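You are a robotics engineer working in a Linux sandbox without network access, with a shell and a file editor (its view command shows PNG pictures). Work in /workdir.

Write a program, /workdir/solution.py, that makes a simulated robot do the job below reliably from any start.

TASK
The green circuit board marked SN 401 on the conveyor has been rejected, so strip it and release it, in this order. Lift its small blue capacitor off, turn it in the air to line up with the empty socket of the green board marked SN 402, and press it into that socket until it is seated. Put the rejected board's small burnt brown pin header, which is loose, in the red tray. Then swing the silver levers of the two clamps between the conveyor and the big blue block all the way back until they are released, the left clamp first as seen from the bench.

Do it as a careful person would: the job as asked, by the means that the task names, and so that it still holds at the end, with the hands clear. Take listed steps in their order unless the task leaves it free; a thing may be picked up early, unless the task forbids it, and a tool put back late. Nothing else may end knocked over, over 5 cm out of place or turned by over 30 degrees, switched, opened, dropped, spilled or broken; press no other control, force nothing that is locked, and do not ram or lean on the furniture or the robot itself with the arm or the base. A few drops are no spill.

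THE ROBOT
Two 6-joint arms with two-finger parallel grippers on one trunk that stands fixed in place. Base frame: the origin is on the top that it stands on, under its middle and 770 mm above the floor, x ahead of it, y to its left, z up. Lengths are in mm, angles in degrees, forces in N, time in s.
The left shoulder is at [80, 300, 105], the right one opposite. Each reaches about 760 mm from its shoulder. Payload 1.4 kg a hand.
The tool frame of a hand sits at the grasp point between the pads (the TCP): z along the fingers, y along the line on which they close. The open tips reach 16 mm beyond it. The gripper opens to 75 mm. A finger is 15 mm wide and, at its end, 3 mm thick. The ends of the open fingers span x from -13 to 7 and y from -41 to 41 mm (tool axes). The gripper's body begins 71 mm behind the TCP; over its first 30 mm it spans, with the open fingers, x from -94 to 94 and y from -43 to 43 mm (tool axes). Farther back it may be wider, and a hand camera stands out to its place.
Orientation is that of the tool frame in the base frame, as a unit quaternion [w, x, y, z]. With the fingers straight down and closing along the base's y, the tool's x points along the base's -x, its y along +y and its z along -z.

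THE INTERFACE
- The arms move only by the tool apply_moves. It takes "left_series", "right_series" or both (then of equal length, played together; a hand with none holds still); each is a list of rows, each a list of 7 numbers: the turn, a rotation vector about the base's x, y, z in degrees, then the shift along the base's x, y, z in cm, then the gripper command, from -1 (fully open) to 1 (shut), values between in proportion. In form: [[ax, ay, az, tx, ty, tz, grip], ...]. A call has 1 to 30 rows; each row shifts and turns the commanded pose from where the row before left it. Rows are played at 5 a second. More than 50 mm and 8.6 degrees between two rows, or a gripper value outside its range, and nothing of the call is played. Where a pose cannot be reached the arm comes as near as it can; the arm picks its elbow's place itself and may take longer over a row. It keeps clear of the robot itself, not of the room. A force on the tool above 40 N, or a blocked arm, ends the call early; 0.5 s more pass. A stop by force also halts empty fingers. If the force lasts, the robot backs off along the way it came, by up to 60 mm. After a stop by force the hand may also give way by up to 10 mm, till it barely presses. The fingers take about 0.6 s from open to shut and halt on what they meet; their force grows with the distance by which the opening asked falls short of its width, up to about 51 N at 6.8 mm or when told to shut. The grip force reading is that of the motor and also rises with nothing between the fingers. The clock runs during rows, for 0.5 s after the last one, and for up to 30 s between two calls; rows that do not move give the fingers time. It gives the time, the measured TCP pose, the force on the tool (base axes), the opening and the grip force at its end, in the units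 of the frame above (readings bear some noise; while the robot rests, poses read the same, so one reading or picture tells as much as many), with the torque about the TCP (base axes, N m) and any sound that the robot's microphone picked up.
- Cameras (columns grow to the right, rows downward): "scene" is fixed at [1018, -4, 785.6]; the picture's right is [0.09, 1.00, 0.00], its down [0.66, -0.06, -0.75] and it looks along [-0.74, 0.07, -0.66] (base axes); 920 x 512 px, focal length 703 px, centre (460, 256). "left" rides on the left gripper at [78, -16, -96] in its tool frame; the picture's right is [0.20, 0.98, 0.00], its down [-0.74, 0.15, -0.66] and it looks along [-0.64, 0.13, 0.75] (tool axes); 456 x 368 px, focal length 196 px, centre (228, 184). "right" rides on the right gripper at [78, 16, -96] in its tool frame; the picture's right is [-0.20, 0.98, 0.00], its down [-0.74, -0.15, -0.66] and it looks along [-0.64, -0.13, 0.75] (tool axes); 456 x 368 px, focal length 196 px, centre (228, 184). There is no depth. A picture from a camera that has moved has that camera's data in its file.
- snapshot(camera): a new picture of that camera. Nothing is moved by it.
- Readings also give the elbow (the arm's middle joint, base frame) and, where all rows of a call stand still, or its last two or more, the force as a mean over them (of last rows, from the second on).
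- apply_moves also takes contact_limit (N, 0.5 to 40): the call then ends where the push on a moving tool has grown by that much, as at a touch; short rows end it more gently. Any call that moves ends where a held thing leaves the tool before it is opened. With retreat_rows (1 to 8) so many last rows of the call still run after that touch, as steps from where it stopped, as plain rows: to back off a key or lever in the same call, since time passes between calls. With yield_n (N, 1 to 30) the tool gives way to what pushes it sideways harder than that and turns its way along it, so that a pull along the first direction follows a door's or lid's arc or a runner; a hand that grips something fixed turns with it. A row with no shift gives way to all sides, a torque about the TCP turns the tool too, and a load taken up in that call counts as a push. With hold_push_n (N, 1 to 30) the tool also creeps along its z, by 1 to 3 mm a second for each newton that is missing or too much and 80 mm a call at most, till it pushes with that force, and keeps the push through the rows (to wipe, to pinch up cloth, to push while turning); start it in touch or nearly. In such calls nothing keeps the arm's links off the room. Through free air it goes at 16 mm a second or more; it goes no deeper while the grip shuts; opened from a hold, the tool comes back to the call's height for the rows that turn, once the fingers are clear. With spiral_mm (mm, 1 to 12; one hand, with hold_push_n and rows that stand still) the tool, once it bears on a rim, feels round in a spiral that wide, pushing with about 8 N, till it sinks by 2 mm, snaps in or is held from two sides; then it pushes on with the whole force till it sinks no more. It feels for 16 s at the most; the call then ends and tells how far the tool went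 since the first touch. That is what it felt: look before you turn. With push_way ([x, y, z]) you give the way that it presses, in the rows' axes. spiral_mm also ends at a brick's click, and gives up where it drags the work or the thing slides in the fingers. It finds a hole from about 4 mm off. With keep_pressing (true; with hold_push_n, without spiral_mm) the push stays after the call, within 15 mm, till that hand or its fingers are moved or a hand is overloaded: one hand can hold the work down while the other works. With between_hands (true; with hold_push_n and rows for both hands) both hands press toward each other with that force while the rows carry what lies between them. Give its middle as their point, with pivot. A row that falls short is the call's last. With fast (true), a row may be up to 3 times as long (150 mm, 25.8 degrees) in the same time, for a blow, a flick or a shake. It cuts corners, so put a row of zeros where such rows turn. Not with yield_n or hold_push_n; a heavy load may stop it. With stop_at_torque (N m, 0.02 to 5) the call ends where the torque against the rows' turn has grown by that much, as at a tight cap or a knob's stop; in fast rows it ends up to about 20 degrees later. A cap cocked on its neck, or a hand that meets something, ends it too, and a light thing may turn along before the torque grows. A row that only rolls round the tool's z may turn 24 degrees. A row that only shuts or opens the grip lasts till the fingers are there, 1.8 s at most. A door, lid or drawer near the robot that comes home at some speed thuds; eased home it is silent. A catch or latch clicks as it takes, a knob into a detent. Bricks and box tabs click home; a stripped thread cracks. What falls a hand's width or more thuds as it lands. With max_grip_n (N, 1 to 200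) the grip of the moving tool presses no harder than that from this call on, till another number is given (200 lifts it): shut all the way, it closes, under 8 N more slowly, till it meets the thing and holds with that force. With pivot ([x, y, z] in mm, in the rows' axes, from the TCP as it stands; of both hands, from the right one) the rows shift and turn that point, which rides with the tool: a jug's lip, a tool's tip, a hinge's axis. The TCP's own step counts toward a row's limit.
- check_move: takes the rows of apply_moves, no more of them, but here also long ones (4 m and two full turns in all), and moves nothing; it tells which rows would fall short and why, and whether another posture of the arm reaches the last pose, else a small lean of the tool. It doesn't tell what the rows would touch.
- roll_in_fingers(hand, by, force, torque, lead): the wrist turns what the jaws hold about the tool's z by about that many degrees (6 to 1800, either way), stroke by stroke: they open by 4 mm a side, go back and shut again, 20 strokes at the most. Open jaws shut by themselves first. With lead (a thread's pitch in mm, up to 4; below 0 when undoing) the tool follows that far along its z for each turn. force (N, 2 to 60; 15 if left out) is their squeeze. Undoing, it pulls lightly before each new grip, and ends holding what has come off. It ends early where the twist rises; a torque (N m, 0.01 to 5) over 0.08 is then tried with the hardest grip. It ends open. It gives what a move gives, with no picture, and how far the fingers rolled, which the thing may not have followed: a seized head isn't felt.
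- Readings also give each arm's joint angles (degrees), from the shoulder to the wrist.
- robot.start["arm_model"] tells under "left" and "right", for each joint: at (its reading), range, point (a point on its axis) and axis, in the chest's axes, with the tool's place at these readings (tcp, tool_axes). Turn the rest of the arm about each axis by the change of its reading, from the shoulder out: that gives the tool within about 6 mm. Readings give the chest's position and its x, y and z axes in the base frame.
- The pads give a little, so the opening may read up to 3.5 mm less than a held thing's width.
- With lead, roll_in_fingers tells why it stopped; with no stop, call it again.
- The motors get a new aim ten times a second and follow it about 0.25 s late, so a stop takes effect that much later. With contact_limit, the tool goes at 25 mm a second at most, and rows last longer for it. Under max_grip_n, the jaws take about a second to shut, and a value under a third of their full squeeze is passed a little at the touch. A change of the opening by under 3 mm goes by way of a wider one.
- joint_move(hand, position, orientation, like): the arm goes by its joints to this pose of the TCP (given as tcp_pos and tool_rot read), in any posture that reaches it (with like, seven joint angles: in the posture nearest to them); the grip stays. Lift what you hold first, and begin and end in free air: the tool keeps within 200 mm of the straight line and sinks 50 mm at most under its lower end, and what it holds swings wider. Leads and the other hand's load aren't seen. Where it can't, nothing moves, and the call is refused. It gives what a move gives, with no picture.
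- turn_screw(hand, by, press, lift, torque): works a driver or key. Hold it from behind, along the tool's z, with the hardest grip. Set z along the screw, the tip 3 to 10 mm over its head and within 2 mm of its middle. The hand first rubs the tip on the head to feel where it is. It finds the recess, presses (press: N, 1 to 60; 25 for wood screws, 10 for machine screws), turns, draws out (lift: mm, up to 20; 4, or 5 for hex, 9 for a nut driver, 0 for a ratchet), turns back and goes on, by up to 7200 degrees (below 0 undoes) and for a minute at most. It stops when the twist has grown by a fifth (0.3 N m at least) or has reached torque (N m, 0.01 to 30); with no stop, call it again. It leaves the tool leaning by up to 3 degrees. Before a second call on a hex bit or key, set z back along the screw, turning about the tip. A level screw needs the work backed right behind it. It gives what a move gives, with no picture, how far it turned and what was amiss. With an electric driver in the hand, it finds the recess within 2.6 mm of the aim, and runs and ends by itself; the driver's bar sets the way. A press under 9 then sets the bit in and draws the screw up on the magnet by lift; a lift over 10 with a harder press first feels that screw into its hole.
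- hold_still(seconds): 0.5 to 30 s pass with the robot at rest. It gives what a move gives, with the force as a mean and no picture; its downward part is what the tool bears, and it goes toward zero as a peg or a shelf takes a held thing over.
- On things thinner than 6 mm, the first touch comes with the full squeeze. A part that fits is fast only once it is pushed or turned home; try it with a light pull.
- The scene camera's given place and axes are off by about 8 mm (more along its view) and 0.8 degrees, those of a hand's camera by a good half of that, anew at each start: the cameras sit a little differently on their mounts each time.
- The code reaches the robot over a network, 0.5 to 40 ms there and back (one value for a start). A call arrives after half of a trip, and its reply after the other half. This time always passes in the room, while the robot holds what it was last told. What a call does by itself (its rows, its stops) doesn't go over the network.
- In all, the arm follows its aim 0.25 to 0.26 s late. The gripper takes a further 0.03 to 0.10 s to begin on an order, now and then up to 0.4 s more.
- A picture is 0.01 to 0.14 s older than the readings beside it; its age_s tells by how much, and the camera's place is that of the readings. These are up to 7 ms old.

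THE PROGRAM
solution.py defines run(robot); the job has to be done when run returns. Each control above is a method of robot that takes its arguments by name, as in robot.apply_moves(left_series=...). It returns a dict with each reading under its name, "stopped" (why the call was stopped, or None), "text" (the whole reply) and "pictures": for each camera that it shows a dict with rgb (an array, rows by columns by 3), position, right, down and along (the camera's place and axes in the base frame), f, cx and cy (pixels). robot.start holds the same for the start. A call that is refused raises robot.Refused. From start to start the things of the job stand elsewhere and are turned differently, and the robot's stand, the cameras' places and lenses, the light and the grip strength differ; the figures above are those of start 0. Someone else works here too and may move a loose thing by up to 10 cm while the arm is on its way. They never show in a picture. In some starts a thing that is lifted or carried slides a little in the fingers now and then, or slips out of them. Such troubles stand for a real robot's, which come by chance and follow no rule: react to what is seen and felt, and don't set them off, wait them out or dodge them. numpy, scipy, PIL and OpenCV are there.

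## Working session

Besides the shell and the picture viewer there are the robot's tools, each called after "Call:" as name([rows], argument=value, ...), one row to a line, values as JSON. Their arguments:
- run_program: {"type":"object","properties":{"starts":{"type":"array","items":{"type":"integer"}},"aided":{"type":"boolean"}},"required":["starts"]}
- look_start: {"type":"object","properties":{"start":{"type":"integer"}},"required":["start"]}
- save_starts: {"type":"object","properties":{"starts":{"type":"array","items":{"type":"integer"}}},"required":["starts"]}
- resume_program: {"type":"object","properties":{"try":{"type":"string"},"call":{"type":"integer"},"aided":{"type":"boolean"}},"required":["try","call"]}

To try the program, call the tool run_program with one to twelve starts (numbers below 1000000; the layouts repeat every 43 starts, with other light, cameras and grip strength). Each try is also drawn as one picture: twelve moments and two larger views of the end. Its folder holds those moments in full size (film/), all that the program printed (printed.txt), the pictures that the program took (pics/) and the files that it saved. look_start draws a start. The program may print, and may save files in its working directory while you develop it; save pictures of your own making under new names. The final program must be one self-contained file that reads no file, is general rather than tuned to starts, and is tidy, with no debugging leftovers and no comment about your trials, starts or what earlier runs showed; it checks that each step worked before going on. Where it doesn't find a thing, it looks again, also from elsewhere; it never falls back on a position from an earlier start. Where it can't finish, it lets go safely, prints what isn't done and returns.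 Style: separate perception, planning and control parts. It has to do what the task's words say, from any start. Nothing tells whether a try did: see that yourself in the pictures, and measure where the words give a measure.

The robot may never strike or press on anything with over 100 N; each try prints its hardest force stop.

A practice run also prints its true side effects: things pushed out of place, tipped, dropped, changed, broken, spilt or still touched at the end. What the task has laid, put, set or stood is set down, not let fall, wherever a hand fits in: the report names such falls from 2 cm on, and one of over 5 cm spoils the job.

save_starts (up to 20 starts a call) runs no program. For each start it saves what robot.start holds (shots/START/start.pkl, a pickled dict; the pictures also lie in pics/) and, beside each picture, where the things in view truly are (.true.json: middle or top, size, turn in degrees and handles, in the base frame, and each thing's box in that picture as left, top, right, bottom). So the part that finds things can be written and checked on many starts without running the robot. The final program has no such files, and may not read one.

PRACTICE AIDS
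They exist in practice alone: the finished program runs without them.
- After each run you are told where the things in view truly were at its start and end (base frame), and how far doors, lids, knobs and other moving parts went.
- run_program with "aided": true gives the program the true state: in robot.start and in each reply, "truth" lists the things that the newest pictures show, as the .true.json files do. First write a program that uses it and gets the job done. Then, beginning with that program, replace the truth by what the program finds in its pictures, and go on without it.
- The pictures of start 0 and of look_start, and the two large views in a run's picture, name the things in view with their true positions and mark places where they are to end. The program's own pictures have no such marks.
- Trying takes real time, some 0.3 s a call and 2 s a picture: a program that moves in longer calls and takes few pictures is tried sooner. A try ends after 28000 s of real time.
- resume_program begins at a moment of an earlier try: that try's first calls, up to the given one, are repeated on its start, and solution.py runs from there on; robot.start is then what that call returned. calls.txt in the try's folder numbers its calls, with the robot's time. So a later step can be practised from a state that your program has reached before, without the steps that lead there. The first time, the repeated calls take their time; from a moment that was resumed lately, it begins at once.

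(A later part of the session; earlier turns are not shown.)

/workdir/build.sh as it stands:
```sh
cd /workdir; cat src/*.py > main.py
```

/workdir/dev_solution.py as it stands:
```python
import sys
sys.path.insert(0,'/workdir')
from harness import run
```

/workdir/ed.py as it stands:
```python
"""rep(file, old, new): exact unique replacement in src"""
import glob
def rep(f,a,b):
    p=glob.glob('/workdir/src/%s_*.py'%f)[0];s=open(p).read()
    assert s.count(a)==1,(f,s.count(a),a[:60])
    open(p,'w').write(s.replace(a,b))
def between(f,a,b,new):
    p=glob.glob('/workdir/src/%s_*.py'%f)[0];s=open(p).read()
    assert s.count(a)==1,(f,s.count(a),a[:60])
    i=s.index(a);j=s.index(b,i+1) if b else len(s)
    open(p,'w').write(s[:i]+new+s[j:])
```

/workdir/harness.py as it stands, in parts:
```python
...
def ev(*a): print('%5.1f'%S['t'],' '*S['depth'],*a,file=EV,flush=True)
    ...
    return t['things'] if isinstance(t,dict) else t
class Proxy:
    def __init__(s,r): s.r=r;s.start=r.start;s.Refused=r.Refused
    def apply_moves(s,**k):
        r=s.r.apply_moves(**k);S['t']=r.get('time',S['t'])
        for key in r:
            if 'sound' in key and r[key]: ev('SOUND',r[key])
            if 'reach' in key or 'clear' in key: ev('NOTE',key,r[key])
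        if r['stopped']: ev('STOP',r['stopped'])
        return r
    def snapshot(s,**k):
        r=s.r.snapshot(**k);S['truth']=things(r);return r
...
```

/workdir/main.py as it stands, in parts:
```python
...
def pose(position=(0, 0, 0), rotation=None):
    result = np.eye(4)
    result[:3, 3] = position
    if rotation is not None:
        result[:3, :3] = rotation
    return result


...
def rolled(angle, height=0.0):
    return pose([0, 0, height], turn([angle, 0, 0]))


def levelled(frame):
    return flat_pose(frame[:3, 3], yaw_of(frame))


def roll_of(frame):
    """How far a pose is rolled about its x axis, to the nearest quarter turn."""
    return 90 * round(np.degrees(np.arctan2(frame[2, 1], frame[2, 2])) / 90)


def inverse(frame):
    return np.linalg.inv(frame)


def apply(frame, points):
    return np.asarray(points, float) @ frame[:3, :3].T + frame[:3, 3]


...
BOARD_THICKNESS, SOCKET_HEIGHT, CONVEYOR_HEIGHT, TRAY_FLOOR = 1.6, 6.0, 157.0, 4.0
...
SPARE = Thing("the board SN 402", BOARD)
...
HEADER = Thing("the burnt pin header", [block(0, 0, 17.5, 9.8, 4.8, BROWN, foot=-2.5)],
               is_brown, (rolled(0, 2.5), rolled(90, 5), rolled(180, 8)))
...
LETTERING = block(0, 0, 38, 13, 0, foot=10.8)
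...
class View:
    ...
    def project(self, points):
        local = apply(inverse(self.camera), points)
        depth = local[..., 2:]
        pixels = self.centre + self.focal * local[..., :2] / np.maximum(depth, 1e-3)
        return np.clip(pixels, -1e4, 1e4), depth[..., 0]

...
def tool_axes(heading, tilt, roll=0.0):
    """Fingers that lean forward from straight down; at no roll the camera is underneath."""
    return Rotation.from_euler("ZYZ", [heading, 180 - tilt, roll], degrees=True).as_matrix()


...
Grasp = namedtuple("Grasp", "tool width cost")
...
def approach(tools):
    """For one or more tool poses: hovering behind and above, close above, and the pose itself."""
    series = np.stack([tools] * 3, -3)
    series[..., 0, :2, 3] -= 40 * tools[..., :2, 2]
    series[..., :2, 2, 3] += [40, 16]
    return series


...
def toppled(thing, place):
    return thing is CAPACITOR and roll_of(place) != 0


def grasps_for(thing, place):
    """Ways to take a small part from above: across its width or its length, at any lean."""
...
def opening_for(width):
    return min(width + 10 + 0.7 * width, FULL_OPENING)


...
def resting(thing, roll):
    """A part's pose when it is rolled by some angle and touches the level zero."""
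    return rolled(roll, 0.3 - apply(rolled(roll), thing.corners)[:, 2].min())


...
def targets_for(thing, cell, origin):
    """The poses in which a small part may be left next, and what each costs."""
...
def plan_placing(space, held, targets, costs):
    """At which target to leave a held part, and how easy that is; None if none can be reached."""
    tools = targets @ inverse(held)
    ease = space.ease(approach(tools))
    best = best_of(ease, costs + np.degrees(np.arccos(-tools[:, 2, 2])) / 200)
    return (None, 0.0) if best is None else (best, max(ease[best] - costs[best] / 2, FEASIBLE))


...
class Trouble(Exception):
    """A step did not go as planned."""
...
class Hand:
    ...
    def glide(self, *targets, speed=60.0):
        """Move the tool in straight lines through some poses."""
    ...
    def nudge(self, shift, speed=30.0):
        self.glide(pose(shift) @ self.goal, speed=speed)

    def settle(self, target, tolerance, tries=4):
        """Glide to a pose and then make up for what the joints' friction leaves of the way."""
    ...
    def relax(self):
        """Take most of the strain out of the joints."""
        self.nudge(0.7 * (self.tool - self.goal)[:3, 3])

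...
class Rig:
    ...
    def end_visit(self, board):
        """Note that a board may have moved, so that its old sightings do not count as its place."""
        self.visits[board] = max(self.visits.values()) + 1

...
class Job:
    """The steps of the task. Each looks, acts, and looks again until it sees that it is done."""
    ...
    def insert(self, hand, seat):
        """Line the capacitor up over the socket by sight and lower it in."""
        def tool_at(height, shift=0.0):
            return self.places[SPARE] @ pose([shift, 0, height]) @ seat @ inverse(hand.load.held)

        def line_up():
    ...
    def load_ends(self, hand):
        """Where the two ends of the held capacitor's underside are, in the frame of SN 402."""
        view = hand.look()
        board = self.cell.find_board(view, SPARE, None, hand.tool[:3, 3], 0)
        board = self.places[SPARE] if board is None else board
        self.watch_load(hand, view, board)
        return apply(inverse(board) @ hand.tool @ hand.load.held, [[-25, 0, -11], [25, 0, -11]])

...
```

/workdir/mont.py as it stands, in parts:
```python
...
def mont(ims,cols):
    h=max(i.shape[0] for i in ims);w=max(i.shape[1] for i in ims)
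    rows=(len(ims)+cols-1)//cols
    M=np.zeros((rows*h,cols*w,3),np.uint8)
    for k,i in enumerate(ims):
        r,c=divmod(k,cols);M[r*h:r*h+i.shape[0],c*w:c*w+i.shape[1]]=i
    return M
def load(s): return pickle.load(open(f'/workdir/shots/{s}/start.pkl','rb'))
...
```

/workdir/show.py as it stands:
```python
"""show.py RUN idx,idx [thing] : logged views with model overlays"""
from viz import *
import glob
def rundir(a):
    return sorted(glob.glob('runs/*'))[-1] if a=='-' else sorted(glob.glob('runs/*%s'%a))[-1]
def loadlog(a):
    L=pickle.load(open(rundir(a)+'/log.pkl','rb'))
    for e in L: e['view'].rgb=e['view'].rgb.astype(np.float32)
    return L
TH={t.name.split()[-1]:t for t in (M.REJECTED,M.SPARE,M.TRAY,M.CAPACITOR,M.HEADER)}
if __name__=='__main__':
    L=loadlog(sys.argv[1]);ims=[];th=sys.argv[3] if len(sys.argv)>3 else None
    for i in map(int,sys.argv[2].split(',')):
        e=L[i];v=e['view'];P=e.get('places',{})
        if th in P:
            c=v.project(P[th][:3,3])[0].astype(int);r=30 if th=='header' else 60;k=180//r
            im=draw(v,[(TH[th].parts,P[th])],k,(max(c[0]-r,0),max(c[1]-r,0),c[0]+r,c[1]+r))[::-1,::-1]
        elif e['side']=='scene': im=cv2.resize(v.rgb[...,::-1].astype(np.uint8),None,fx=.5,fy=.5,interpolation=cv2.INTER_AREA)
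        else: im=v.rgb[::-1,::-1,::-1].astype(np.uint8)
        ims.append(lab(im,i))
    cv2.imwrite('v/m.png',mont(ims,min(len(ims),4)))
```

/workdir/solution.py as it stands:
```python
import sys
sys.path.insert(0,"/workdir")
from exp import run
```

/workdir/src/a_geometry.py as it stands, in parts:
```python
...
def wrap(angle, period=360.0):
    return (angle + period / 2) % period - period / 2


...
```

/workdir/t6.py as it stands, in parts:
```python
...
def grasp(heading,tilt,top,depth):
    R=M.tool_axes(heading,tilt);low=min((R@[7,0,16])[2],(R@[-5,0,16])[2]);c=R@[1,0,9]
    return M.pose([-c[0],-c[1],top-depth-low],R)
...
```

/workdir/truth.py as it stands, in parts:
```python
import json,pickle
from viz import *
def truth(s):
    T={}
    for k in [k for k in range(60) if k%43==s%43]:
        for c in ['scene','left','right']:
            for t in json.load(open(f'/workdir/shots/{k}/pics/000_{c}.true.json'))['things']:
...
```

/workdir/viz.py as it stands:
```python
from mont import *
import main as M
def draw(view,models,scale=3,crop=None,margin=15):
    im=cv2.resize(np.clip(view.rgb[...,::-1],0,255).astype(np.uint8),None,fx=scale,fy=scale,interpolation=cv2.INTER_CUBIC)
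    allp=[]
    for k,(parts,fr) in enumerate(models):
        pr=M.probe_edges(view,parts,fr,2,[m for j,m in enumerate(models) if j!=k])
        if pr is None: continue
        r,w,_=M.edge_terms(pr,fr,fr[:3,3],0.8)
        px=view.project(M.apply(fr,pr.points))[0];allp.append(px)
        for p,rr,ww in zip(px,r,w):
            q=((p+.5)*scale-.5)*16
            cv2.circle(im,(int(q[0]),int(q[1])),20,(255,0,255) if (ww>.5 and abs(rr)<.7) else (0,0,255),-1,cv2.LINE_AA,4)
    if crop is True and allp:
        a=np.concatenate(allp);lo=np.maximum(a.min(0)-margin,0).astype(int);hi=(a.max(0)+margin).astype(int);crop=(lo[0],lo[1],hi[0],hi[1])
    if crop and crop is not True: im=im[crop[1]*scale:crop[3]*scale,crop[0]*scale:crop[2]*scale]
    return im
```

View /workdir/v/m.png

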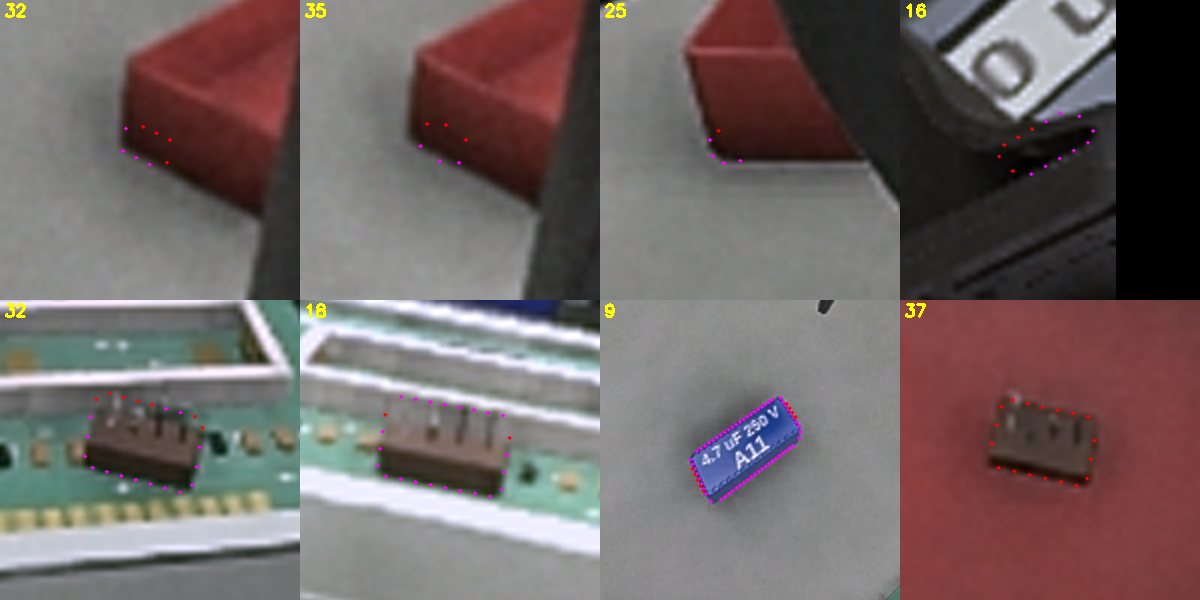

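```bash
cd /workdir; cat > /tmp/e3.py <<'EOF'
import sys; sys.path.insert(0,'/workdir')
from ed import rep, between
rep('b','''# Pale marks tell which way up a thing lies: a patch on one, a plain patch beside it, and their normal.
Mark = namedtuple("Mark", "pale plain normal")
''','''# Pale marks tell which way up a thing lies: a patch on the mark, a patch to compare it with,
# the normal of their face, and how many percent of the second patch are plain.
Mark = namedtuple("Mark", "pale plain normal percent", defaults=[80])
''')
rep('b','Mark(LETTERING, LETTERING, (0, 0, 1))','Mark(LETTERING, LETTERING, (0, 0, 1), 20)')
rep('f','np.percentile(paleness[1, shown[1]], 20)','np.percentile(paleness[1, shown[1]], mark.percent)')
rep('b','(redness < 0.36) & (rgb[..., 1] < 130)','(redness < 0.36) & (rgb[..., 0] > 25) & (rgb[..., 1] < 130)')
rep('f','''    if fit.support < 0.5 + 0.05 * play or colours is None or thing.colour(colours[0]).mean() < 0.55:
        return 0.0, guess
    unlike = np.mean(np.linalg.norm(colours[1] - np.median(colours[0], 0), axis=1) > 25)
    if unlike < 0.8:
        return 0.0, guess
''','''    if fit.support < 0.5 + 0.05 * play or fit.count < 6 or colours is None:
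        return 0.0, guess
    unlike = np.mean(np.linalg.norm(colours[1] - np.median(colours[0], 0), axis=1) > 25)
    if unlike < 0.8 or thing.colour(colours[0]).mean() < 0.55:
        return 0.0, guess
''')
EOF
python /tmp/e3.py; sh build.sh; export OMP_NUM_THREADS=1; (timeout 500 python t36.py capacitor 024_start11 024_start15 022_start23 | sed 's/:\[[^]]*\]//g' &  timeout 500 python t36.py header 024_start11 024_start15 022_start23| sed 's/ m0.0//g'; wait)
```

```text
024_start11 0.99s 0s:MISS(813) | 4l:[25. 19. -3.] y1 r0/0 | 5l:[26. 19. -2.] y3 r0/0 | 6l:[25. 14. -2.] y4 r0/0 | 7l:[25. 16. -2.] y3 r0/0 | 14l:[25. 17. -3.] y-7 r0/0 | 15s:[ 2.  8. -2.] y2 r0/0 | 16l:MISS(287) | 18l:MISS(249) | 20l:MISS(249) | 26l:MISS(288) | 32l:MISS(289)
024_start15 2.20s 0s:MISS(793) | 5l:[ 7. -5. -3.] y8 r0/0 | 6l:[ 6. -4. -3.] y3 r0/0 | 7l:[ 4. -7. -2.] y0 r0/0 | 8l:[ 3. -7. -2.] y3 r0/0 | 22l:[ 6. -5. -3.] y-5 r0/0 | 23s:[-0.  2. -3.] y-2 r0/0 | 28s:[-0.  2. -3.] y-2 r0/0 | 29l:[ 6. -5. -3.] y0 r0/0 | 30l:[ 5. -6. -3.] y-1 r0/0 | 31l:[ 6. -4. -3.] y-1 r0/0 | 32l:[ 3. -3. -0.] y-5 r90/0 | 33l:[ 5. -6. -3.] y-3 r0/0 | 34l:[ 5. -4. -3.] y-2 r0/0 | 37l:[ 5. -6. -7.] y-1 r0/0 | 38l:[ 7. -5. -7.] y3 r0/0 | 39s:[-10.   4.  -8.] y-14 r0/0 | 43s:[-10.   4.  -8.] y-14 r0/0 | 44s:[-10.   4.  -8.] y-14 r0/0 | 48s:[-10.   4.  -8.] y-14 r0/0
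022_start23 1.30s 0s:[ 7.  9. -3.] y-1 r0/0 | 4l:[ 1.  6. -3.] y6 r0/0 | 5l:[-5.  8. -4.] y2 r0/0 | 6l:[-4.  4. -2.] y-2 r0/0 | 16s:MISS(952) | 17l:[-2.  6. -3.] y5 r0/0 | 18l:[-6.  4.  0.] y0 r90/0 | 19l:[-2.  7. -2.] y-8 r0/0 | 22l:[  2. -12.  -8.] y1 r0/0 | 23l:[  1. -11.  -7.] y1 r0/0
024_start11 2.27s 0s y0 r0/0 m1.0 | 4l y1 r0/0 m1.6 | 5l y2 r0/0 m1.4 | 6l y1 r0/0 m1.0 | 7l y-0 r0/0 m1.0 | 15s y-5 r90/94 m1.5 | 16l y3 r90/94 m1.6 | 17l y1 r90/94 m1.0 | 18l y2 r90/94 m0.8 | 19l y0 r90/94 m1.0 | 20l y2 r90/94 m0.8 | 21l y0 r90/94 m1.0 | 22l y1 r90/95 m1.0 | 23l y1 r90/94 m1.2 | 24l y-0 r90/94 m1.0 | 25l y-0 r90/94 m1.0 | 26l y2 r90/94 m1.2 | 27l y1 r90/94 m1.0 | 28l y0 r90/94 m1.0 | 29l y2 r90/94 m1.1 | 30l y1 r90/94 m1.0 | 31l y0 r90/94 m1.0 | 32l y1 r90/94 m1.2 | 33l y1 r90/94 m1.0 | 34l y-0 r90/94 m1.0 | 35l y1 r90/94 m1.2 | 36l y1 r90/94 m1.0 | 37l y0 r90/94 m1.0 | 38l y1 r90/94 m1.2 | 39l y1 r90/94 m1.0 | 40l y0 r90/94 m1.0
024_start15 1.96s 0s y-0 r0/0 m1.6 | 5l y1 r0/0 m1.6 | 6l y-1 r0/0 m1.6 | 7l y-1 r0/0 m1.0 | 8l y-2 r0/0 m1.0 | 9l y1 r0/0 m0.8 | 11r y-1 r0/0 m2.0 | 12r y-0 r0/0 m2.0 | 13r y-1 r0/0 m2.0 | 14r y0 r0/0 m1.7 | 15r y-1 r0/0 m2.0 | 16r y0 r0/0 m2.0 | 17r y1 r0/0 m2.0 | 23s y6 r90/1 m1.2 | 24l y0 r0/1 m1.0 | 25l y1 r0/1 m1.6 | 26l y1 r0/1 m2.0 | 27l y-3 r0/1 m0.6 | 28s y6 r90/1 m1.1 | 39s y6 r90/1 m1.2 | 43s y6 r90/1 m1.1 | 44s y6 r90/1 m1.2 | 48s y-0 r90/1 m0.9
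022_start23 1.17s 0s y-0 r0/0 m2.0 | 4l y1 r0/0 m1.8 | 5l y-1 r0/0 m1.7 | 6l y-1 r0/0 m1.4 | 12l y-1 r0/0 m1.0 | 13l y0 r0/0 m1.0 | 14l y-1 r0/0 m2.0 | 15l y0 r0/0 m2.0 | 16s y7 r0/0 m1.9 | 29r y-3 r0/0 m1.9 | 30r y-0 r0/0 m2.0
```

```bash
cd /workdir; cat > /tmp/e4.py <<'EOF'
import sys; sys.path.insert(0,'/workdir')
from ed import rep, between
rep('g','''        return place if merit else None
''','''        if not merit:
            return None
        if thing is HEADER:
            stance = next(stance for stance in thing.stances if (roll_of(stance) - roll_of(place)) % 360 == 0)
            place = levelled(place) @ inverse(levelled(stance)) @ thing.stances[0]
        return place
''')
rep('g','''        """The pose of the tray or of a small part within a radius of a place, or None."""
''','''        """The pose of the tray or of a small part within a radius of a place, or None.

        The header is given as if it stood upright, for it is taken alike however it lies.
        """
''')
between('m','def toppled(thing, place):','def opening_for(','''def grasps_for(thing, roll):
    """Ways to take a small part from above, in its levelled frame: across its width or length, at any lean."""
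    length, width, _ = np.ptp(apply(rolled(roll), thing.corners), axis=0)
    floor, side_cost, end_cost = (-3.0, 0.3, 0.0) if thing is HEADER else (-3.5, 0.5, 0.0) if roll else (-1.0, 0.0, 0.25)
    grasps = []
    for heading, tilt in itertools.product(range(0, 360, 90), range(-40 if roll else -10, 67, 2)):
        axes = tool_axes(heading, tilt)
        pad, lowest = axes @ [1, 0, 9], min((axes @ [x, 0, 16])[2] for x in (-5, 7))
        span, cost = (length, end_cost) if heading % 180 else (width, side_cost)
        grasps.append(Grasp(pose([-pad[0], -pad[1], floor - lowest], axes), span, cost + abs(tilt - 20) / 120))
    return grasps


''')
rep('m','    if toppled(thing, origin):','    if roll_of(origin):')
rep('r','toppled(thing, hand.load.origin)','roll_of(hand.load.origin)')
rep('m','''    stances = {roll: resting(thing, roll_of(origin) + roll) for roll in (0, -25, 25)}
''','''    stances = {roll: resting(thing, roll) for roll in (0, -25, 25)}
''')
rep('m','''    targets, costs = targets_for(thing, cell, cell.places[thing])
    grasps, picks = grasps_for(thing, cell.places[thing]), []
''','''    place = cell.places[thing]
    targets, costs = targets_for(thing, cell, place)
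    grasps, picks = grasps_for(thing, roll_of(place)), []
''')
rep('m','space.ease(approach(cell.places[thing] @ np.array(','space.ease(approach(levelled(place) @ np.array(')
rep('m','''                ease = min(ease, plan_placing(space, inverse(grasp.tool), targets, costs)[1])
''','''                held = inverse(levelled(place) @ grasp.tool) @ place
                ease = min(ease, plan_placing(space, held, targets, costs)[1])
''')
rep('r','''            series = approach(self.places[thing] @ grasp.tool)
''','''            series = approach(levelled(self.places[thing]) @ grasp.tool)
''')
rep('r','approach(self.places[thing] @ grasp.tool)[0])','approach(levelled(self.places[thing]) @ grasp.tool)[0])')
between('r','''        def tool_at(height, shift=0.0):''','''        def line_up():''','''        def tool_at(height, shift=(0, 0)):
            return self.places[SPARE] @ pose([*shift, height]) @ seat @ inverse(hand.load.held)

''')
between('r','''            for shift in (0.0, 0.0, 1.2, -1.2):''','''            hand.relax()
            self.let_go''','''            shifts = [(0, 0), (1.1, 0), (-1.1, 0), (0, 0), (0, 0.9), (0, -0.9), (1.8, 0), (-1.8, 0)]
            shift = shifts.pop(0)
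            for _ in range(8):
                hand.glide(tool_at(SOCKET_HEIGHT + 3.5), speed=30)
                line_up()
                hand.settle(tool_at(SOCKET_HEIGHT + 2.5, shift), 0.6)
                hand.nudge([0, 0, (tool_at(-2) - hand.tool)[2, 3]], speed=12)
                self.rig.end_visit(SPARE)
                low, high = sorted(self.load_ends(hand), key=lambda end: end[2])
                if high[2] < 4:
                    break
                one_end_in = low[2] < 3.5 or not shifts
                shift = np.add(shift, [np.sign(low[0]), 0]) if one_end_in else shifts.pop(0)
                hand.nudge([0, 0, 12])
            else:
                hand.glide(tool_at(SOCKET_HEIGHT + 3), tool_at(SOCKET_HEIGHT), speed=12)
''')
rep('p','''            self.nudge(0.7 * np.clip(error, -3, 3))
''','''            self.nudge(0.7 * np.clip(error, -4, 4))
        if np.linalg.norm((target - self.tool)[:3, 3]) > 7:
            raise Trouble(f"the {self.side} hand does not get where it should")
''')
EOF
python /tmp/e4.py; sh build.sh; python - <<'EOF'
s=open('/workdir/harness.py').read()
s=s.replace("""        r=s.r.apply_moves(**k);S['t']=r.get('time',S['t'])
""","""        r=s.r.apply_moves(**k);S['t']=r.get('time',S['t'])
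        h=S['job'] and S['job'].rig.active
        if DROP and h and h.load and h.load.thing.name.endswith(DROP[0]) and eval(DROP[1],dict(p=np.array(r[h.side+'_tcp_pos']),np=np)):
            DROP.clear();ev('EMULATED SLIP');key=h.side+'_series'
            s.r.apply_moves(**{key:[[0]*6+[-1]]});r=s.r.apply_moves(**{key:[[0]*6+[1]]*5})
""")
s=s.replace("class Proxy:","""import json
DROP=json.load(open('/workdir/drops.json')).get(os.getcwd().split('start')[-1],[])
_ji=M.Job.__init__
def ji(s,r): _ji(s,r);S['job']=s
M.Job.__init__=ji
class Proxy:""")
open('/workdir/harness.py','w').write(s)
EOF
echo '{"0":["capacitor","p[0]<330 and p[2]<130"],"8":["capacitor","p[0]<330 and p[2]<80"]}' > drops.json; cp dev_solution.py solution.py; grep -n "def roll_of" -A3 main.py
```

```text
58:def roll_of(frame):
59-    """How far a pose is rolled about its x axis, to the nearest quarter turn."""
60-    return 90 * round(np.degrees(np.arctan2(frame[2, 1], frame[2, 2])) / 90)
61-
```

```bash
cd /workdir; python - <<'EOF'
from ed import rep
rep('g','stance = next(stance for stance in thing.stances if (roll_of(stance) - roll_of(place)) % 360 == 0)','stance = min(thing.stances, key=lambda stance: abs(wrap(roll_of(stance) - roll_of(place))))')
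EOF
sh build.sh
```

```text
(no output)
```

Call:
run_program(starts=[11,0,8], aided=true)

```text
start 11: the program ran to its end; ended at 495 s after 296 calls; force stops 0; side effects: none; picture: runs/026_start11/film.png
truly, at the start (base frame, mm): blue capacitor middle [574.0, 24.0, 174.0], turned -48.0 degrees; board SN 402 socket top [113.0, 80.0, 2.0], turned -90.0 degrees; burnt pin header middle [545.0, 24.0, 162.0], turned -90.0 degrees; reject tray middle [241.0, -204.0, 16.0], turned -93.0 degrees; left swing clamp middle [644.0, 87.0, 199.0], turned to 58.0 degrees (shut 0.0, open 58.0); right swing clamp middle [644.0, -41.0, 198.0], turned to 58.0 degrees (shut 0.0, open 58.0); board carrier middle [574.0, -476.0, 156.0], turned -90.0 degrees; small pin header middle [675.0, -408.0, 165.0], turned -115.0 degrees; left clamp piston middle [618.0, 92.0, 169.0], slid to 1.6 (shut 0.0, open 4.0); small pin header middle [678.0, -432.0, 165.0], turned -68.0 degrees; board carrier middle [574.0, 559.0, 156.0], turned -90.0 degrees; small pin header middle [681.0, -456.0, 165.0], turned -71.0 degrees; small pin header middle [704.0, -412.0, 165.0], turned -77.0 degrees; circuit board middle [574.0, 24.0, 159.0], turned -90.0 degrees; board carrier middle [574.0, 24.0, 156.0], turned -90.0 degrees; small pin header middle [675.0, -480.0, 165.0], turned -74.0 degrees
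truly, at the end (base frame, mm): blue capacitor middle [115.0, 77.0, 13.0], turned -90.0 degrees; board SN 402 socket top [115.0, 77.0, 2.0], turned -90.0 degrees; burnt pin header middle [193.0, -227.0, 10.0], turned 177.0 degrees; reject tray middle [186.0, -227.0, 16.0], turned -94.0 degrees; left swing clamp middle [664.0, 101.0, 199.0], turned to -0.0 degrees (shut 0.0, open 58.0); right swing clamp middle [664.0, -27.0, 198.0], turned to -0.0 degrees (shut 0.0, open 58.0); main switch middle [255.0, -545.0, 65.0], turned to 90.0 degrees (shut 0.0, open 90.0); reverse button middle [245.0, -620.0, 60.0], slid to -0.0 (shut 0.0, open 3.0); stop button middle [245.0, -680.0, 60.0], slid to -0.0 (shut 0.0, open 3.0); lamp switch middle [330.0, -545.0, 65.0], turned to 0.0 degrees (shut 0.0, open 90.0); forward button middle [245.0, -740.0, 60.0], slid to -0.0 (shut 0.0, open 3.0); measure button middle [7.0, -690.0, 41.0], slid to -0.0 (shut 0.0, open 3.0); emergency stop switch middle [265.0, -840.0, 79.0], slid to 0.0 (shut 0.0, open 8.0); board carrier middle [574.0, -476.0, 156.0], turned -90.0 degrees
truly, parts that move: left swing clamp turns from 0 (shut) to 58 (open) degrees: 58 at the start, -0 to 58 on the way, -0 at the end; right swing clamp turns from 0 (shut) to 58 (open) degrees: 58 at the start, -0 to 58 on the way, -0 at the end; left clamp piston slides from 0 (shut) to 4 (open) mm: 1.6 at the start, -0 to 1.6 on the way, -0 at the end; emergency stop switch slides from 0 (shut) to 8 (open) mm: 0 at the start, 0 to 0 on the way, 0 at the end; main switch turns from 0 (shut) to 90 (open) degrees: 90 at the start, 90 to 90 on the way, 90 at the end; reverse button slides from 0 (shut) to 3 (open) mm: -0 at the start, -0 to -0 on the way, -0 at the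 end; lamp switch turns from 0 (shut) to 90 (open) degrees: 0 at the start, 0 to 0 on the way, 0 at the end; stop button slides from 0 (shut) to 3 (open) mm: -0 at the start, -0 to -0 on the way, -0 at the end
Trying again: the capacitor has left the fingers.
Trying again: the red tray is not where it was.
Trying again: the red tray is not where it was.
Trying again: the red tray is not where it was.
Trying again: the red tray is not where it was.
Trying again: the red tray is not where it was.
Trying again: the red tray is not where it was.
Trying again: the red tray is not where it was.
Trying again: no hand can swing the left lever.
Trying again: no hand can swing the left lever.
Trying again: no hand can swing the left lever.
All steps are done.
sim 495s cpu 105s views 88

start 0: the program ran to its end; ended at 241 s after 144 calls; force stops 0; side effects: none; picture: runs/026_start0/film.png
truly, at the start (base frame, mm): blue capacitor middle [524.0, 124.0, 174.0], turned -48.0 degrees; board SN 402 socket top [242.0, 121.0, 2.0], turned 53.0 degrees; burnt pin header middle [495.0, 124.0, 162.0], turned -90.0 degrees; reject tray middle [192.0, -149.0, 16.0], turned -32.0 degrees; left swing clamp middle [594.0, 187.0, 199.0], turned to 58.0 degrees (shut 0.0, open 58.0); right swing clamp middle [594.0, 59.0, 198.0], turned to 58.0 degrees (shut 0.0, open 58.0); board carrier middle [524.0, -376.0, 156.0], turned -90.0 degrees; left clamp piston middle [568.0, 192.0, 169.0], slid to 1.6 (shut 0.0, open 4.0); board carrier middle [524.0, 124.0, 156.0], turned -90.0 degrees; circuit board middle [524.0, 124.0, 159.0], turned -90.0 degrees; small pin header middle [625.0, -308.0, 165.0], turned -115.0 degrees; small pin header middle [628.0, -332.0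, 165.0], turned -68.0 degrees; small pin header middle [631.0, -356.0, 165.0], turned -71.0 degrees; small pin header middle [625.0, -380.0, 165.0], turned -74.0 degrees; small pin header middle [654.0, -312.0, 165.0], turned -77.0 degrees; small pin header middle [651.0, -360.0, 165.0], turned -83.0 degrees
truly, at the end (base frame, mm): blue capacitor middle [243.0, 120.0, 13.0], turned -127.0 degrees; board SN 402 socket top [242.0, 121.0, 2.0], turned 53.0 degrees; burnt pin header middle [192.0, -152.0, 10.0], turned 179.0 degrees; reject tray middle [192.0, -149.0, 16.0], turned -32.0 degrees; left swing clamp middle [614.0, 201.0, 199.0], turned to 0.1 degrees (shut 0.0, open 58.0); right swing clamp middle [614.0, 73.0, 198.0], turned to 0.1 degrees (shut 0.0, open 58.0); stop button middle [195.0, -580.0, 60.0], slid to -0.0 (shut 0.0, open 3.0); reverse button middle [195.0, -520.0, 60.0], slid to -0.0 (shut 0.0, open 3.0); forward button middle [195.0, -640.0, 60.0], slid to -0.0 (shut 0.0, open 3.0); main switch middle [205.0, -445.0, 65.0], turned to 90.0 degrees (shut 0.0, open 90.0); tester lid middle [150.0, 760.0, 94.0], turned to -0.0 degrees (shut 0.0, open 100.0); emergency stop switch middle [215.0, -740.0, 79.0], slid to 0.0 (shut 0.0, open 8.0); lamp switch middle [280.0, -445.0, 65.0], turned to 0.0 degrees (shut 0.0, open 90.0); test button middle [-2.0, 665.0, 65.0], slid to -0.0 (shut 0.0, open 3.0); measure button middle [-43.0, -590.0, 41.0], slid to -0.0 (shut 0.0, open 3.0); tester power switch middle [-5.0, 850.0, 70.0], turned to 0.0 degrees (shut 0.0, open 90.0)
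truly, parts that move: left swing clamp turns from 0 (shut) to 58 (open) degrees: 58 at the start, 0.1 to 58 on the way, 0.1 at the end; right swing clamp turns from 0 (shut) to 58 (open) degrees: 58 at the start, 0.1 to 58 on the way, 0.1 at the end; left clamp piston slides from 0 (shut) to 4 (open) mm: 1.6 at the start, -0 to 1.6 on the way, -0 at the end; tester lid turns from 0 (shut) to 100 (open) degrees: -0 at the start, -0 to -0 on the way, -0 at the end; test button slides from 0 (shut) to 3 (open) mm: -0 at the start, -0 to -0 on the way, -0 at the end; stop button slides from 0 (shut) to 3 (open) mm: -0 at the start, -0 to -0 on the way, -0 at the end; tester power switch turns from 0 (shut) to 90 (open) degrees: 0 at the start, 0 to 0 on the way, 0 at the end; reverse button slides from 0 (shut) to 3 (open) mm: -0 at the start, -0 to -0 on the way, -0 at the end
Trying again: the capacitor has left the fingers.
All steps are done.
sim 241s cpu 43s views 38

start 8: the program ran to its end; ended at 349 s after 234 calls; force stops 0; side effects: none; picture: runs/026_start8/film.png
truly, at the start (base frame, mm): blue capacitor middle [524.0, 74.0, 174.0], turned -48.0 degrees; board SN 402 socket top [211.0, 71.0, 2.0], turned -40.0 degrees; burnt pin header middle [495.0, 74.0, 162.0], turned -90.0 degrees; reject tray middle [219.0, -221.0, 16.0], turned 0.0 degrees; left swing clamp middle [594.0, 137.0, 199.0], turned to 58.0 degrees (shut 0.0, open 58.0); right swing clamp middle [594.0, 9.0, 198.0], turned to 58.0 degrees (shut 0.0, open 58.0); board carrier middle [524.0, -426.0, 156.0], turned -90.0 degrees; left clamp piston middle [568.0, 142.0, 169.0], slid to 1.6 (shut 0.0, open 4.0); small pin header middle [625.0, -358.0, 165.0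], turned -115.0 degrees; lamp switch middle [280.0, -495.0, 65.0], turned to 0.0 degrees (shut 0.0, open 90.0); small pin header middle [628.0, -382.0, 165.0], turned -68.0 degrees; circuit board middle [524.0, 74.0, 159.0], turned -90.0 degrees; board carrier middle [524.0, 74.0, 156.0], turned -90.0 degrees; main switch middle [205.0, -495.0, 65.0], turned to 90.0 degrees (shut 0.0, open 90.0); circuit board middle [211.0, 71.0, 4.0], turned -40.0 degrees; board carrier middle [524.0, 609.0, 156.0], turned -90.0 degrees
truly, at the end (base frame, mm): blue capacitor middle [215.0, 68.0, 13.0], turned 140.0 degrees; board SN 402 socket top [215.0, 68.0, 2.0], turned -40.0 degrees; burnt pin header middle [220.0, -227.0, 10.0], turned 179.0 degrees; reject tray middle [218.0, -221.0, 16.0], turned 0.0 degrees; left swing clamp middle [614.0, 151.0, 199.0], turned to 0.0 degrees (shut 0.0, open 58.0); right swing clamp middle [614.0, 23.0, 198.0], turned to 0.0 degrees (shut 0.0, open 58.0); reverse button middle [195.0, -570.0, 60.0], slid to -0.0 (shut 0.0, open 3.0); stop button middle [195.0, -630.0, 60.0], slid to -0.0 (shut 0.0, open 3.0); main switch middle [205.0, -495.0, 65.0], turned to 90.0 degrees (shut 0.0, open 90.0); tester lid middle [150.0, 710.0, 94.0], turned to -0.0 degrees (shut 0.0, open 100.0); lamp switch middle [280.0, -495.0, 65.0], turned to 0.0 degrees (shut 0.0, open 90.0); forward button middle [195.0, -690.0, 60.0], slid to -0.0 (shut 0.0, open 3.0); test button middle [-2.0, 615.0, 65.0], slid to -0.0 (shut 0.0, open 3.0); emergency stop switch middle [215.0, -790.0, 79.0], slid to 0.0 (shut 0.0, open 8.0); measure button middle [-43.0, -640.0, 41.0], slid to -0.0 (shut 0.0, open 3.0); board carrier middle [524.0, 609.0, 156.0], turned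 -90.0 degrees
truly, parts that move: left swing clamp turns from 0 (shut) to 58 (open) degrees: 58 at the start, 0 to 58 on the way, 0 at the end; right swing clamp turns from 0 (shut) to 58 (open) degrees: 58 at the start, -0 to 58 on the way, 0 at the end; left clamp piston slides from 0 (shut) to 4 (open) mm: 1.6 at the start, -0 to 1.6 on the way, -0 at the end; lamp switch turns from 0 (shut) to 90 (open) degrees: 0 at the start, 0 to 0 on the way, 0 at the end; main switch turns from 0 (shut) to 90 (open) degrees: 90 at the start, 90 to 90 on the way, 90 at the end; tester lid turns from 0 (shut) to 100 (open) degrees: -0 at the start, -0 to -0 on the way, -0 at the end; reverse button slides from 0 (shut) to 3 (open) mm: -0 at the start, -0 to -0 on the way, -0 at the end; tester power switch turns from 0 (shut) to 90 (open) degrees: 0 at the start, 0 to 0 on the way, 0 at the end
Trying again: the capacitor has left the fingers.
Trying again: the capacitor is not where it was.
All steps are done.
sim 349s cpu 64s views 62
```

```bash
cd /workdir; cp main.py good_1.py; echo '{}' > drops.json; grep -v "  reg" runs/026_start11/events.txt | awk '/pick . header/{f=1} f' | grep -v "pull\|prepare" | cut -c1-150 | head -90
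```

```text
307.6  pick l header w18 t46
309.8   observe header v52 [554.6  26.8 158.1]/88.2
312.2   observe header v53 [554.2  26.9 159.8]/90.2
320.3   settled [ 1.  -0.6  0.5]
321.2   shut 16.8
323.3  deliver l
328.6   observe tray v54 [ 197.  -239.9    0. ]/85.0
328.6   set_down l [ 197.  -239.9   10.6]/-5.0 tray
330.3    observe tray v55 [ 185.3 -224.3   -0. ]/67.0
330.3    TROUBLE the red tray is not where it was
330.3  deliver l
332.4   observe tray v56 [ 204.3 -237.4   -0. ]/90.0
332.4   set_down l [ 204.3 -237.4   10.6]/-0.0 tray
334.6    observe tray v57 [ 188.4 -236.     0. ]/76.0
334.6    TROUBLE the red tray is not where it was
334.6  deliver l
336.5   observe tray v58 [ 202.3 -239.1   -0. ]/88.0
336.5   set_down l [ 202.3 -239.1   10.6]/-2.0 tray
338.4    observe tray v59 [ 182.1 -224.4    0. ]/66.0
338.4    TROUBLE the red tray is not where it was
338.4  deliver l
340.6   observe tray v60 [ 197.9 -239.8    0. ]/84.0
340.6   set_down l [ 197.9 -239.8   10.6]/-6.0 tray
342.7    observe tray v61 [ 182.7 -225.9   -0. ]/67.0
342.7    TROUBLE the red tray is not where it was
342.7  deliver l
344.8   observe tray v62 [ 202.9 -238.5    0. ]/88.0
344.8   set_down l [ 202.9 -238.5   10.6]/-2.0 tray
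346.9    observe tray v63 [ 183.8 -228.8   -0. ]/69.0
346.9    TROUBLE the red tray is not where it was
346.9  deliver l
349.0   observe tray v64 [ 199.2 -239.3    0. ]/85.0
349.0   set_down l [ 199.2 -239.3   10.6]/-5.0 tray
350.9    observe tray v65 [ 181.3 -223.2   -0. ]/65.0
350.9    TROUBLE the red tray is not where it was
350.9  deliver l
353.0   observe tray v66 [ 196.5 -241.7   -0. ]/83.0
353.0   set_down l [ 196.5 -241.7   10.6]/-7.0 tray
355.0    observe tray v67 [ 175.2 -213.3   -0. ]/53.0
355.0    TROUBLE the red tray is not where it was
355.0  deliver l
358.9   observe tray v68 [ 201.5 -235.     0. ]/87.0
358.9   set_down l [ 201.5 -235.    10.6]/-3.0 tray
362.6    observe tray v69 [ 198.6 -240.2   -0. ]/85.0
366.1    let go [ 204.9 -232.4   26.1]/87.2
368.2  locate header
379.1   observe header v70 [ 191.2 -229.5    6.5]/-0.4
379.1  locate tray r
384.4   observe tray v71 [ 184.  -228.6    0. ]/86.0
384.4  release left
388.6   lever left v72 True 0.39 n50 58.0 [0. 0. 0.] [58.0]
388.6   locate 401 l
395.3    observe 401 v73 [583.3  28.6 156.3]/-88.5
400.7   lever left v74 True 0.41 n52 58.0 [0. 0. 0.] [58.0]
400.7   locate 401 l
407.3    observe 401 v75 [582.6  27.8 156.4]/-88.7
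412.7   lever left v76 True 0.39 n50 58.0 [0. 0. 0.] [58.0]
412.7   locate 401 l
419.4    observe 401 v77 [582.8  27.7 156.4]/-88.7
424.7   lever left v78 True 0.40 n51 58.0 [0. 0. 0.] [58.0]
424.7   locate 401 r
431.9    observe 401 v79 [578.2  25.  155.8]/-89.5
435.9   lever left v80 True 1.00 n12 57.9 [ 0.5 -2.4 -0.3] [58.0]
435.9   swing_lever r left right t78 [17.5 32.5]
438.0    lever left v81 True 1.00 n12 57.9 [ 0.3 -1.4 -0.5] [58.0]
441.1    settled [-0.6 -0.4  1.2]
442.0    shut 5.9
458.9   lever left v82 True 0.35 n47 1.4 [ 0.3 -1.4 -0.5] [-0.0]
458.9  release right
458.9   lever right v83 True 0.34 n41 58.0 [0. 0. 0.] [58.0]
458.9   locate 401 r
466.6    observe 401 v84 [579.5  26.1 156.6]/-89.9
470.1   lever right v85 True 1.00 n14 57.9 [ 0.4 -2.4  0.3] [58.0]
470.1   swing_lever r right right t66 [22.8 22.8]
472.2    lever right v86 True 1.00 n12 57.9 [ 0.3 -2.3  0.3] [58.0]
475.3    settled [ 0.1 -0.2 -2.2]
476.2    shut 5.9
494.7   lever right v87 True 0.37 n42 1.6 [ 0.3 -2.3  0.3] [-0.0]
494.7  withdraw
```

```bash
cd /workdir; for r in 11 0 8; do echo == $r; grep -hE "ENDS|seat |TROUBLE|shut|SLIP|pick|stop_over|set_down|NOTE|SOUND|STOP" runs/026_start$r/events.txt | awk '/pick . header/{exit} 1' | cut -c1-150; done
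```

```text
== 11
 28.6  pick l capacitor w18 t54
 38.5   shut 18.1
 45.3   stop_over l
 45.3    set_down l [581.4  24.7 174.7]/132.2
 54.1  pick l capacitor w18 t54
 68.1   shut 18.1
 74.9   stop_over l
 74.9    set_down l [583.9  24.7 174.8]/131.4
 83.9  pick l capacitor w18 t54
 99.7   shut 17.9
107.9   stop_over l
107.9    set_down l [585.3  27.8 175.1]/131.1
117.0  pick l capacitor w18 t54
132.0   shut 17.9
139.1   stop_over l
139.1    set_down l [588.7  28.7 175.6]/130.5
169.8  pick r capacitor w48 t54
178.6   shut 48.8
181.1   stop_over r
181.1    set_down r [255.  175.   10.8]/91.6
187.1     STOP stopped in row 22 (right hand): the held thing left the tool; the commanded pose is now the measured one
187.1     TROUBLE the capacitor has left the fingers
201.4  pick l capacitor w18 t16
215.7   shut 18.0
230.8    ENDS [-25.4   1.8   5.8] [24.6  2.1  5.4] motor 4.0 [([115.0, 80.0, 18.0], -90.0, 1)] [([113.0, 80.0, 2.0], -90.0, None)]
237.0    ENDS [-24.1   3.1   5.9] [25.9  3.7  5.3] motor 4.2 [([117.0, 78.0, 18.0], -89.0, 1)] [([113.0, 80.0, 2.0], -90.0, None)]
245.4    ENDS [-25.8   1.8   5.7] [24.2  2.2  4.9] motor 1.6 [([115.0, 80.0, 18.0], -89.0, 1)] [([113.0, 79.0, 2.0], -90.0, None)]
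253.1    ENDS [-24.8   2.    5.4] [25.2  2.4  5.4] motor 2.1 [([116.0, 79.0, 18.0], -90.0, 0)] [([113.0, 79.0, 2.0], -90.0, None)]
261.5    ENDS [-24.    2.9   5.5] [26.   3.4  5. ] motor 2.0 [([117.0, 78.0, 18.0], -89.0, 1)] [([114.0, 79.0, 2.0], -90.0, None)]
269.9    ENDS [-24.6   0.6  -0.3] [25.4  0.8 -0. ] motor -0.3 [([114.0, 78.0, 13.0], -90.0, 0)] [([114.0, 78.0, 2.0], -90.0, None)]
278.6   shut 0.0
290.5  measure_seat l
297.5  seat [ 0.2  0.6 -0.1] [-0.  -0.5  0. ]
== 0
 27.9  pick l capacitor w18 t38
 37.8   shut 18.1
 47.4   EMULATED SLIP
 47.4   TROUBLE the capacitor has left the fingers
 54.8  pick l capacitor w18 t20
 70.5   shut 18.1
 85.2    ENDS [-25.4  -0.8  -0. ] [24.6 -0.9  0.2] motor -0.2 [([243.0, 120.0, 13.0], -128.0, 1)] [([242.0, 121.0, 2.0], 53.0, None)]
 96.2   shut 0.0
107.5  measure_seat l
114.0  seat [-0.3 -0.7 -0.5] [ 0.  -0.1  0.2]
== 8
 26.8  pick l capacitor w18 t38
 36.4   shut 18.0
 46.1    EMULATED SLIP
 46.1    TROUBLE the capacitor has left the fingers
 52.7  pick l capacitor w18 t20
 57.8   TROUBLE the capacitor is not where it was
 62.5  pick l capacitor w48 t46
 82.9   shut 49.1
 87.5   set_down l [185.  -70.   12.5]/120.0
105.6  pick l capacitor w18 t20
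118.9   shut 17.8
133.5    ENDS [32.3 -0.4  6.5] [-17.7  -0.4   4.8] motor 4.6 [([218.0, 65.0, 17.0], 140.0, 3)] [([211.0, 71.0, 2.0], -40.0, None)]
141.3    ENDS [27.6  0.9  6. ] [-22.4   0.7   6.9] motor 3.8 [([216.0, 70.0, 18.0], 140.0, 0)] [([212.0, 71.0, 2.0], -40.0, None)]
149.9    ENDS [32.5 -1.3  6.3] [-17.5  -1.5   4.4] motor 4.0 [([218.0, 65.0, 17.0], 140.0, 3)] [([212.0, 71.0, 2.0], -40.0, None)]
158.4    ENDS [25.9  1.1  5.9] [-24.1   0.9   6.6] motor 3.5 [([215.0, 71.0, 18.0], 140.0, 0)] [([213.0, 71.0, 2.0], -40.0, None)]
167.0    ENDS [26.9  1.1  5.8] [-23.1   1.    6.3] motor 3.9 [([216.0, 70.0, 18.0], 140.0, 0)] [([213.0, 71.0, 2.0], -40.0, None)]
175.6    ENDS [31.2 -1.4  5.9] [-18.7  -1.3   4.1] motor 3.5 [([219.0, 63.0, 17.0], 140.0, 3)] [([214.0, 68.0, 2.0], -40.0, None)]
182.6    ENDS [28.8  0.9  5.7] [-21.2   0.9   6. ] motor 4.6 [([219.0, 66.0, 18.0], 140.0, 1)] [([215.0, 68.0, 2.0], -40.0, None)]
189.6    ENDS [24.4 -0.1  0.2] [-25.6  -0.1   0.3] motor -0.2 [([215.0, 68.0, 13.0], 140.0, 1)] [([215.0, 68.0, 2.0], -40.0, None)]
198.7   shut 0.0
211.3  measure_seat l
217.9  seat [ 0.1  0.3 -0.4] [ -1.1  -1.6 179.9]
```

```bash
cd /workdir; export OMP_NUM_THREADS=1; python - <<'EOF'
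from show import *
L=loadlog('026_start11');ims=[]
for i in (54,55,67,69):
    e=L[i];v=e['view'];im=v.rgb[...,::-1].astype(np.uint8).copy();im[v.usable==0]//=2
    p=v.project(M.apply(e['places']['tray'],M.TRAY.corners))[0].astype(np.int32)
    cv2.polylines(im,[cv2.convexHull(p)],True,(0,255,255));ims.append(lab(im[::-1,::-1].copy(),i))
cv2.imwrite('v/m.png',mont(ims,4))
EOF
```

```text
(no output)
```

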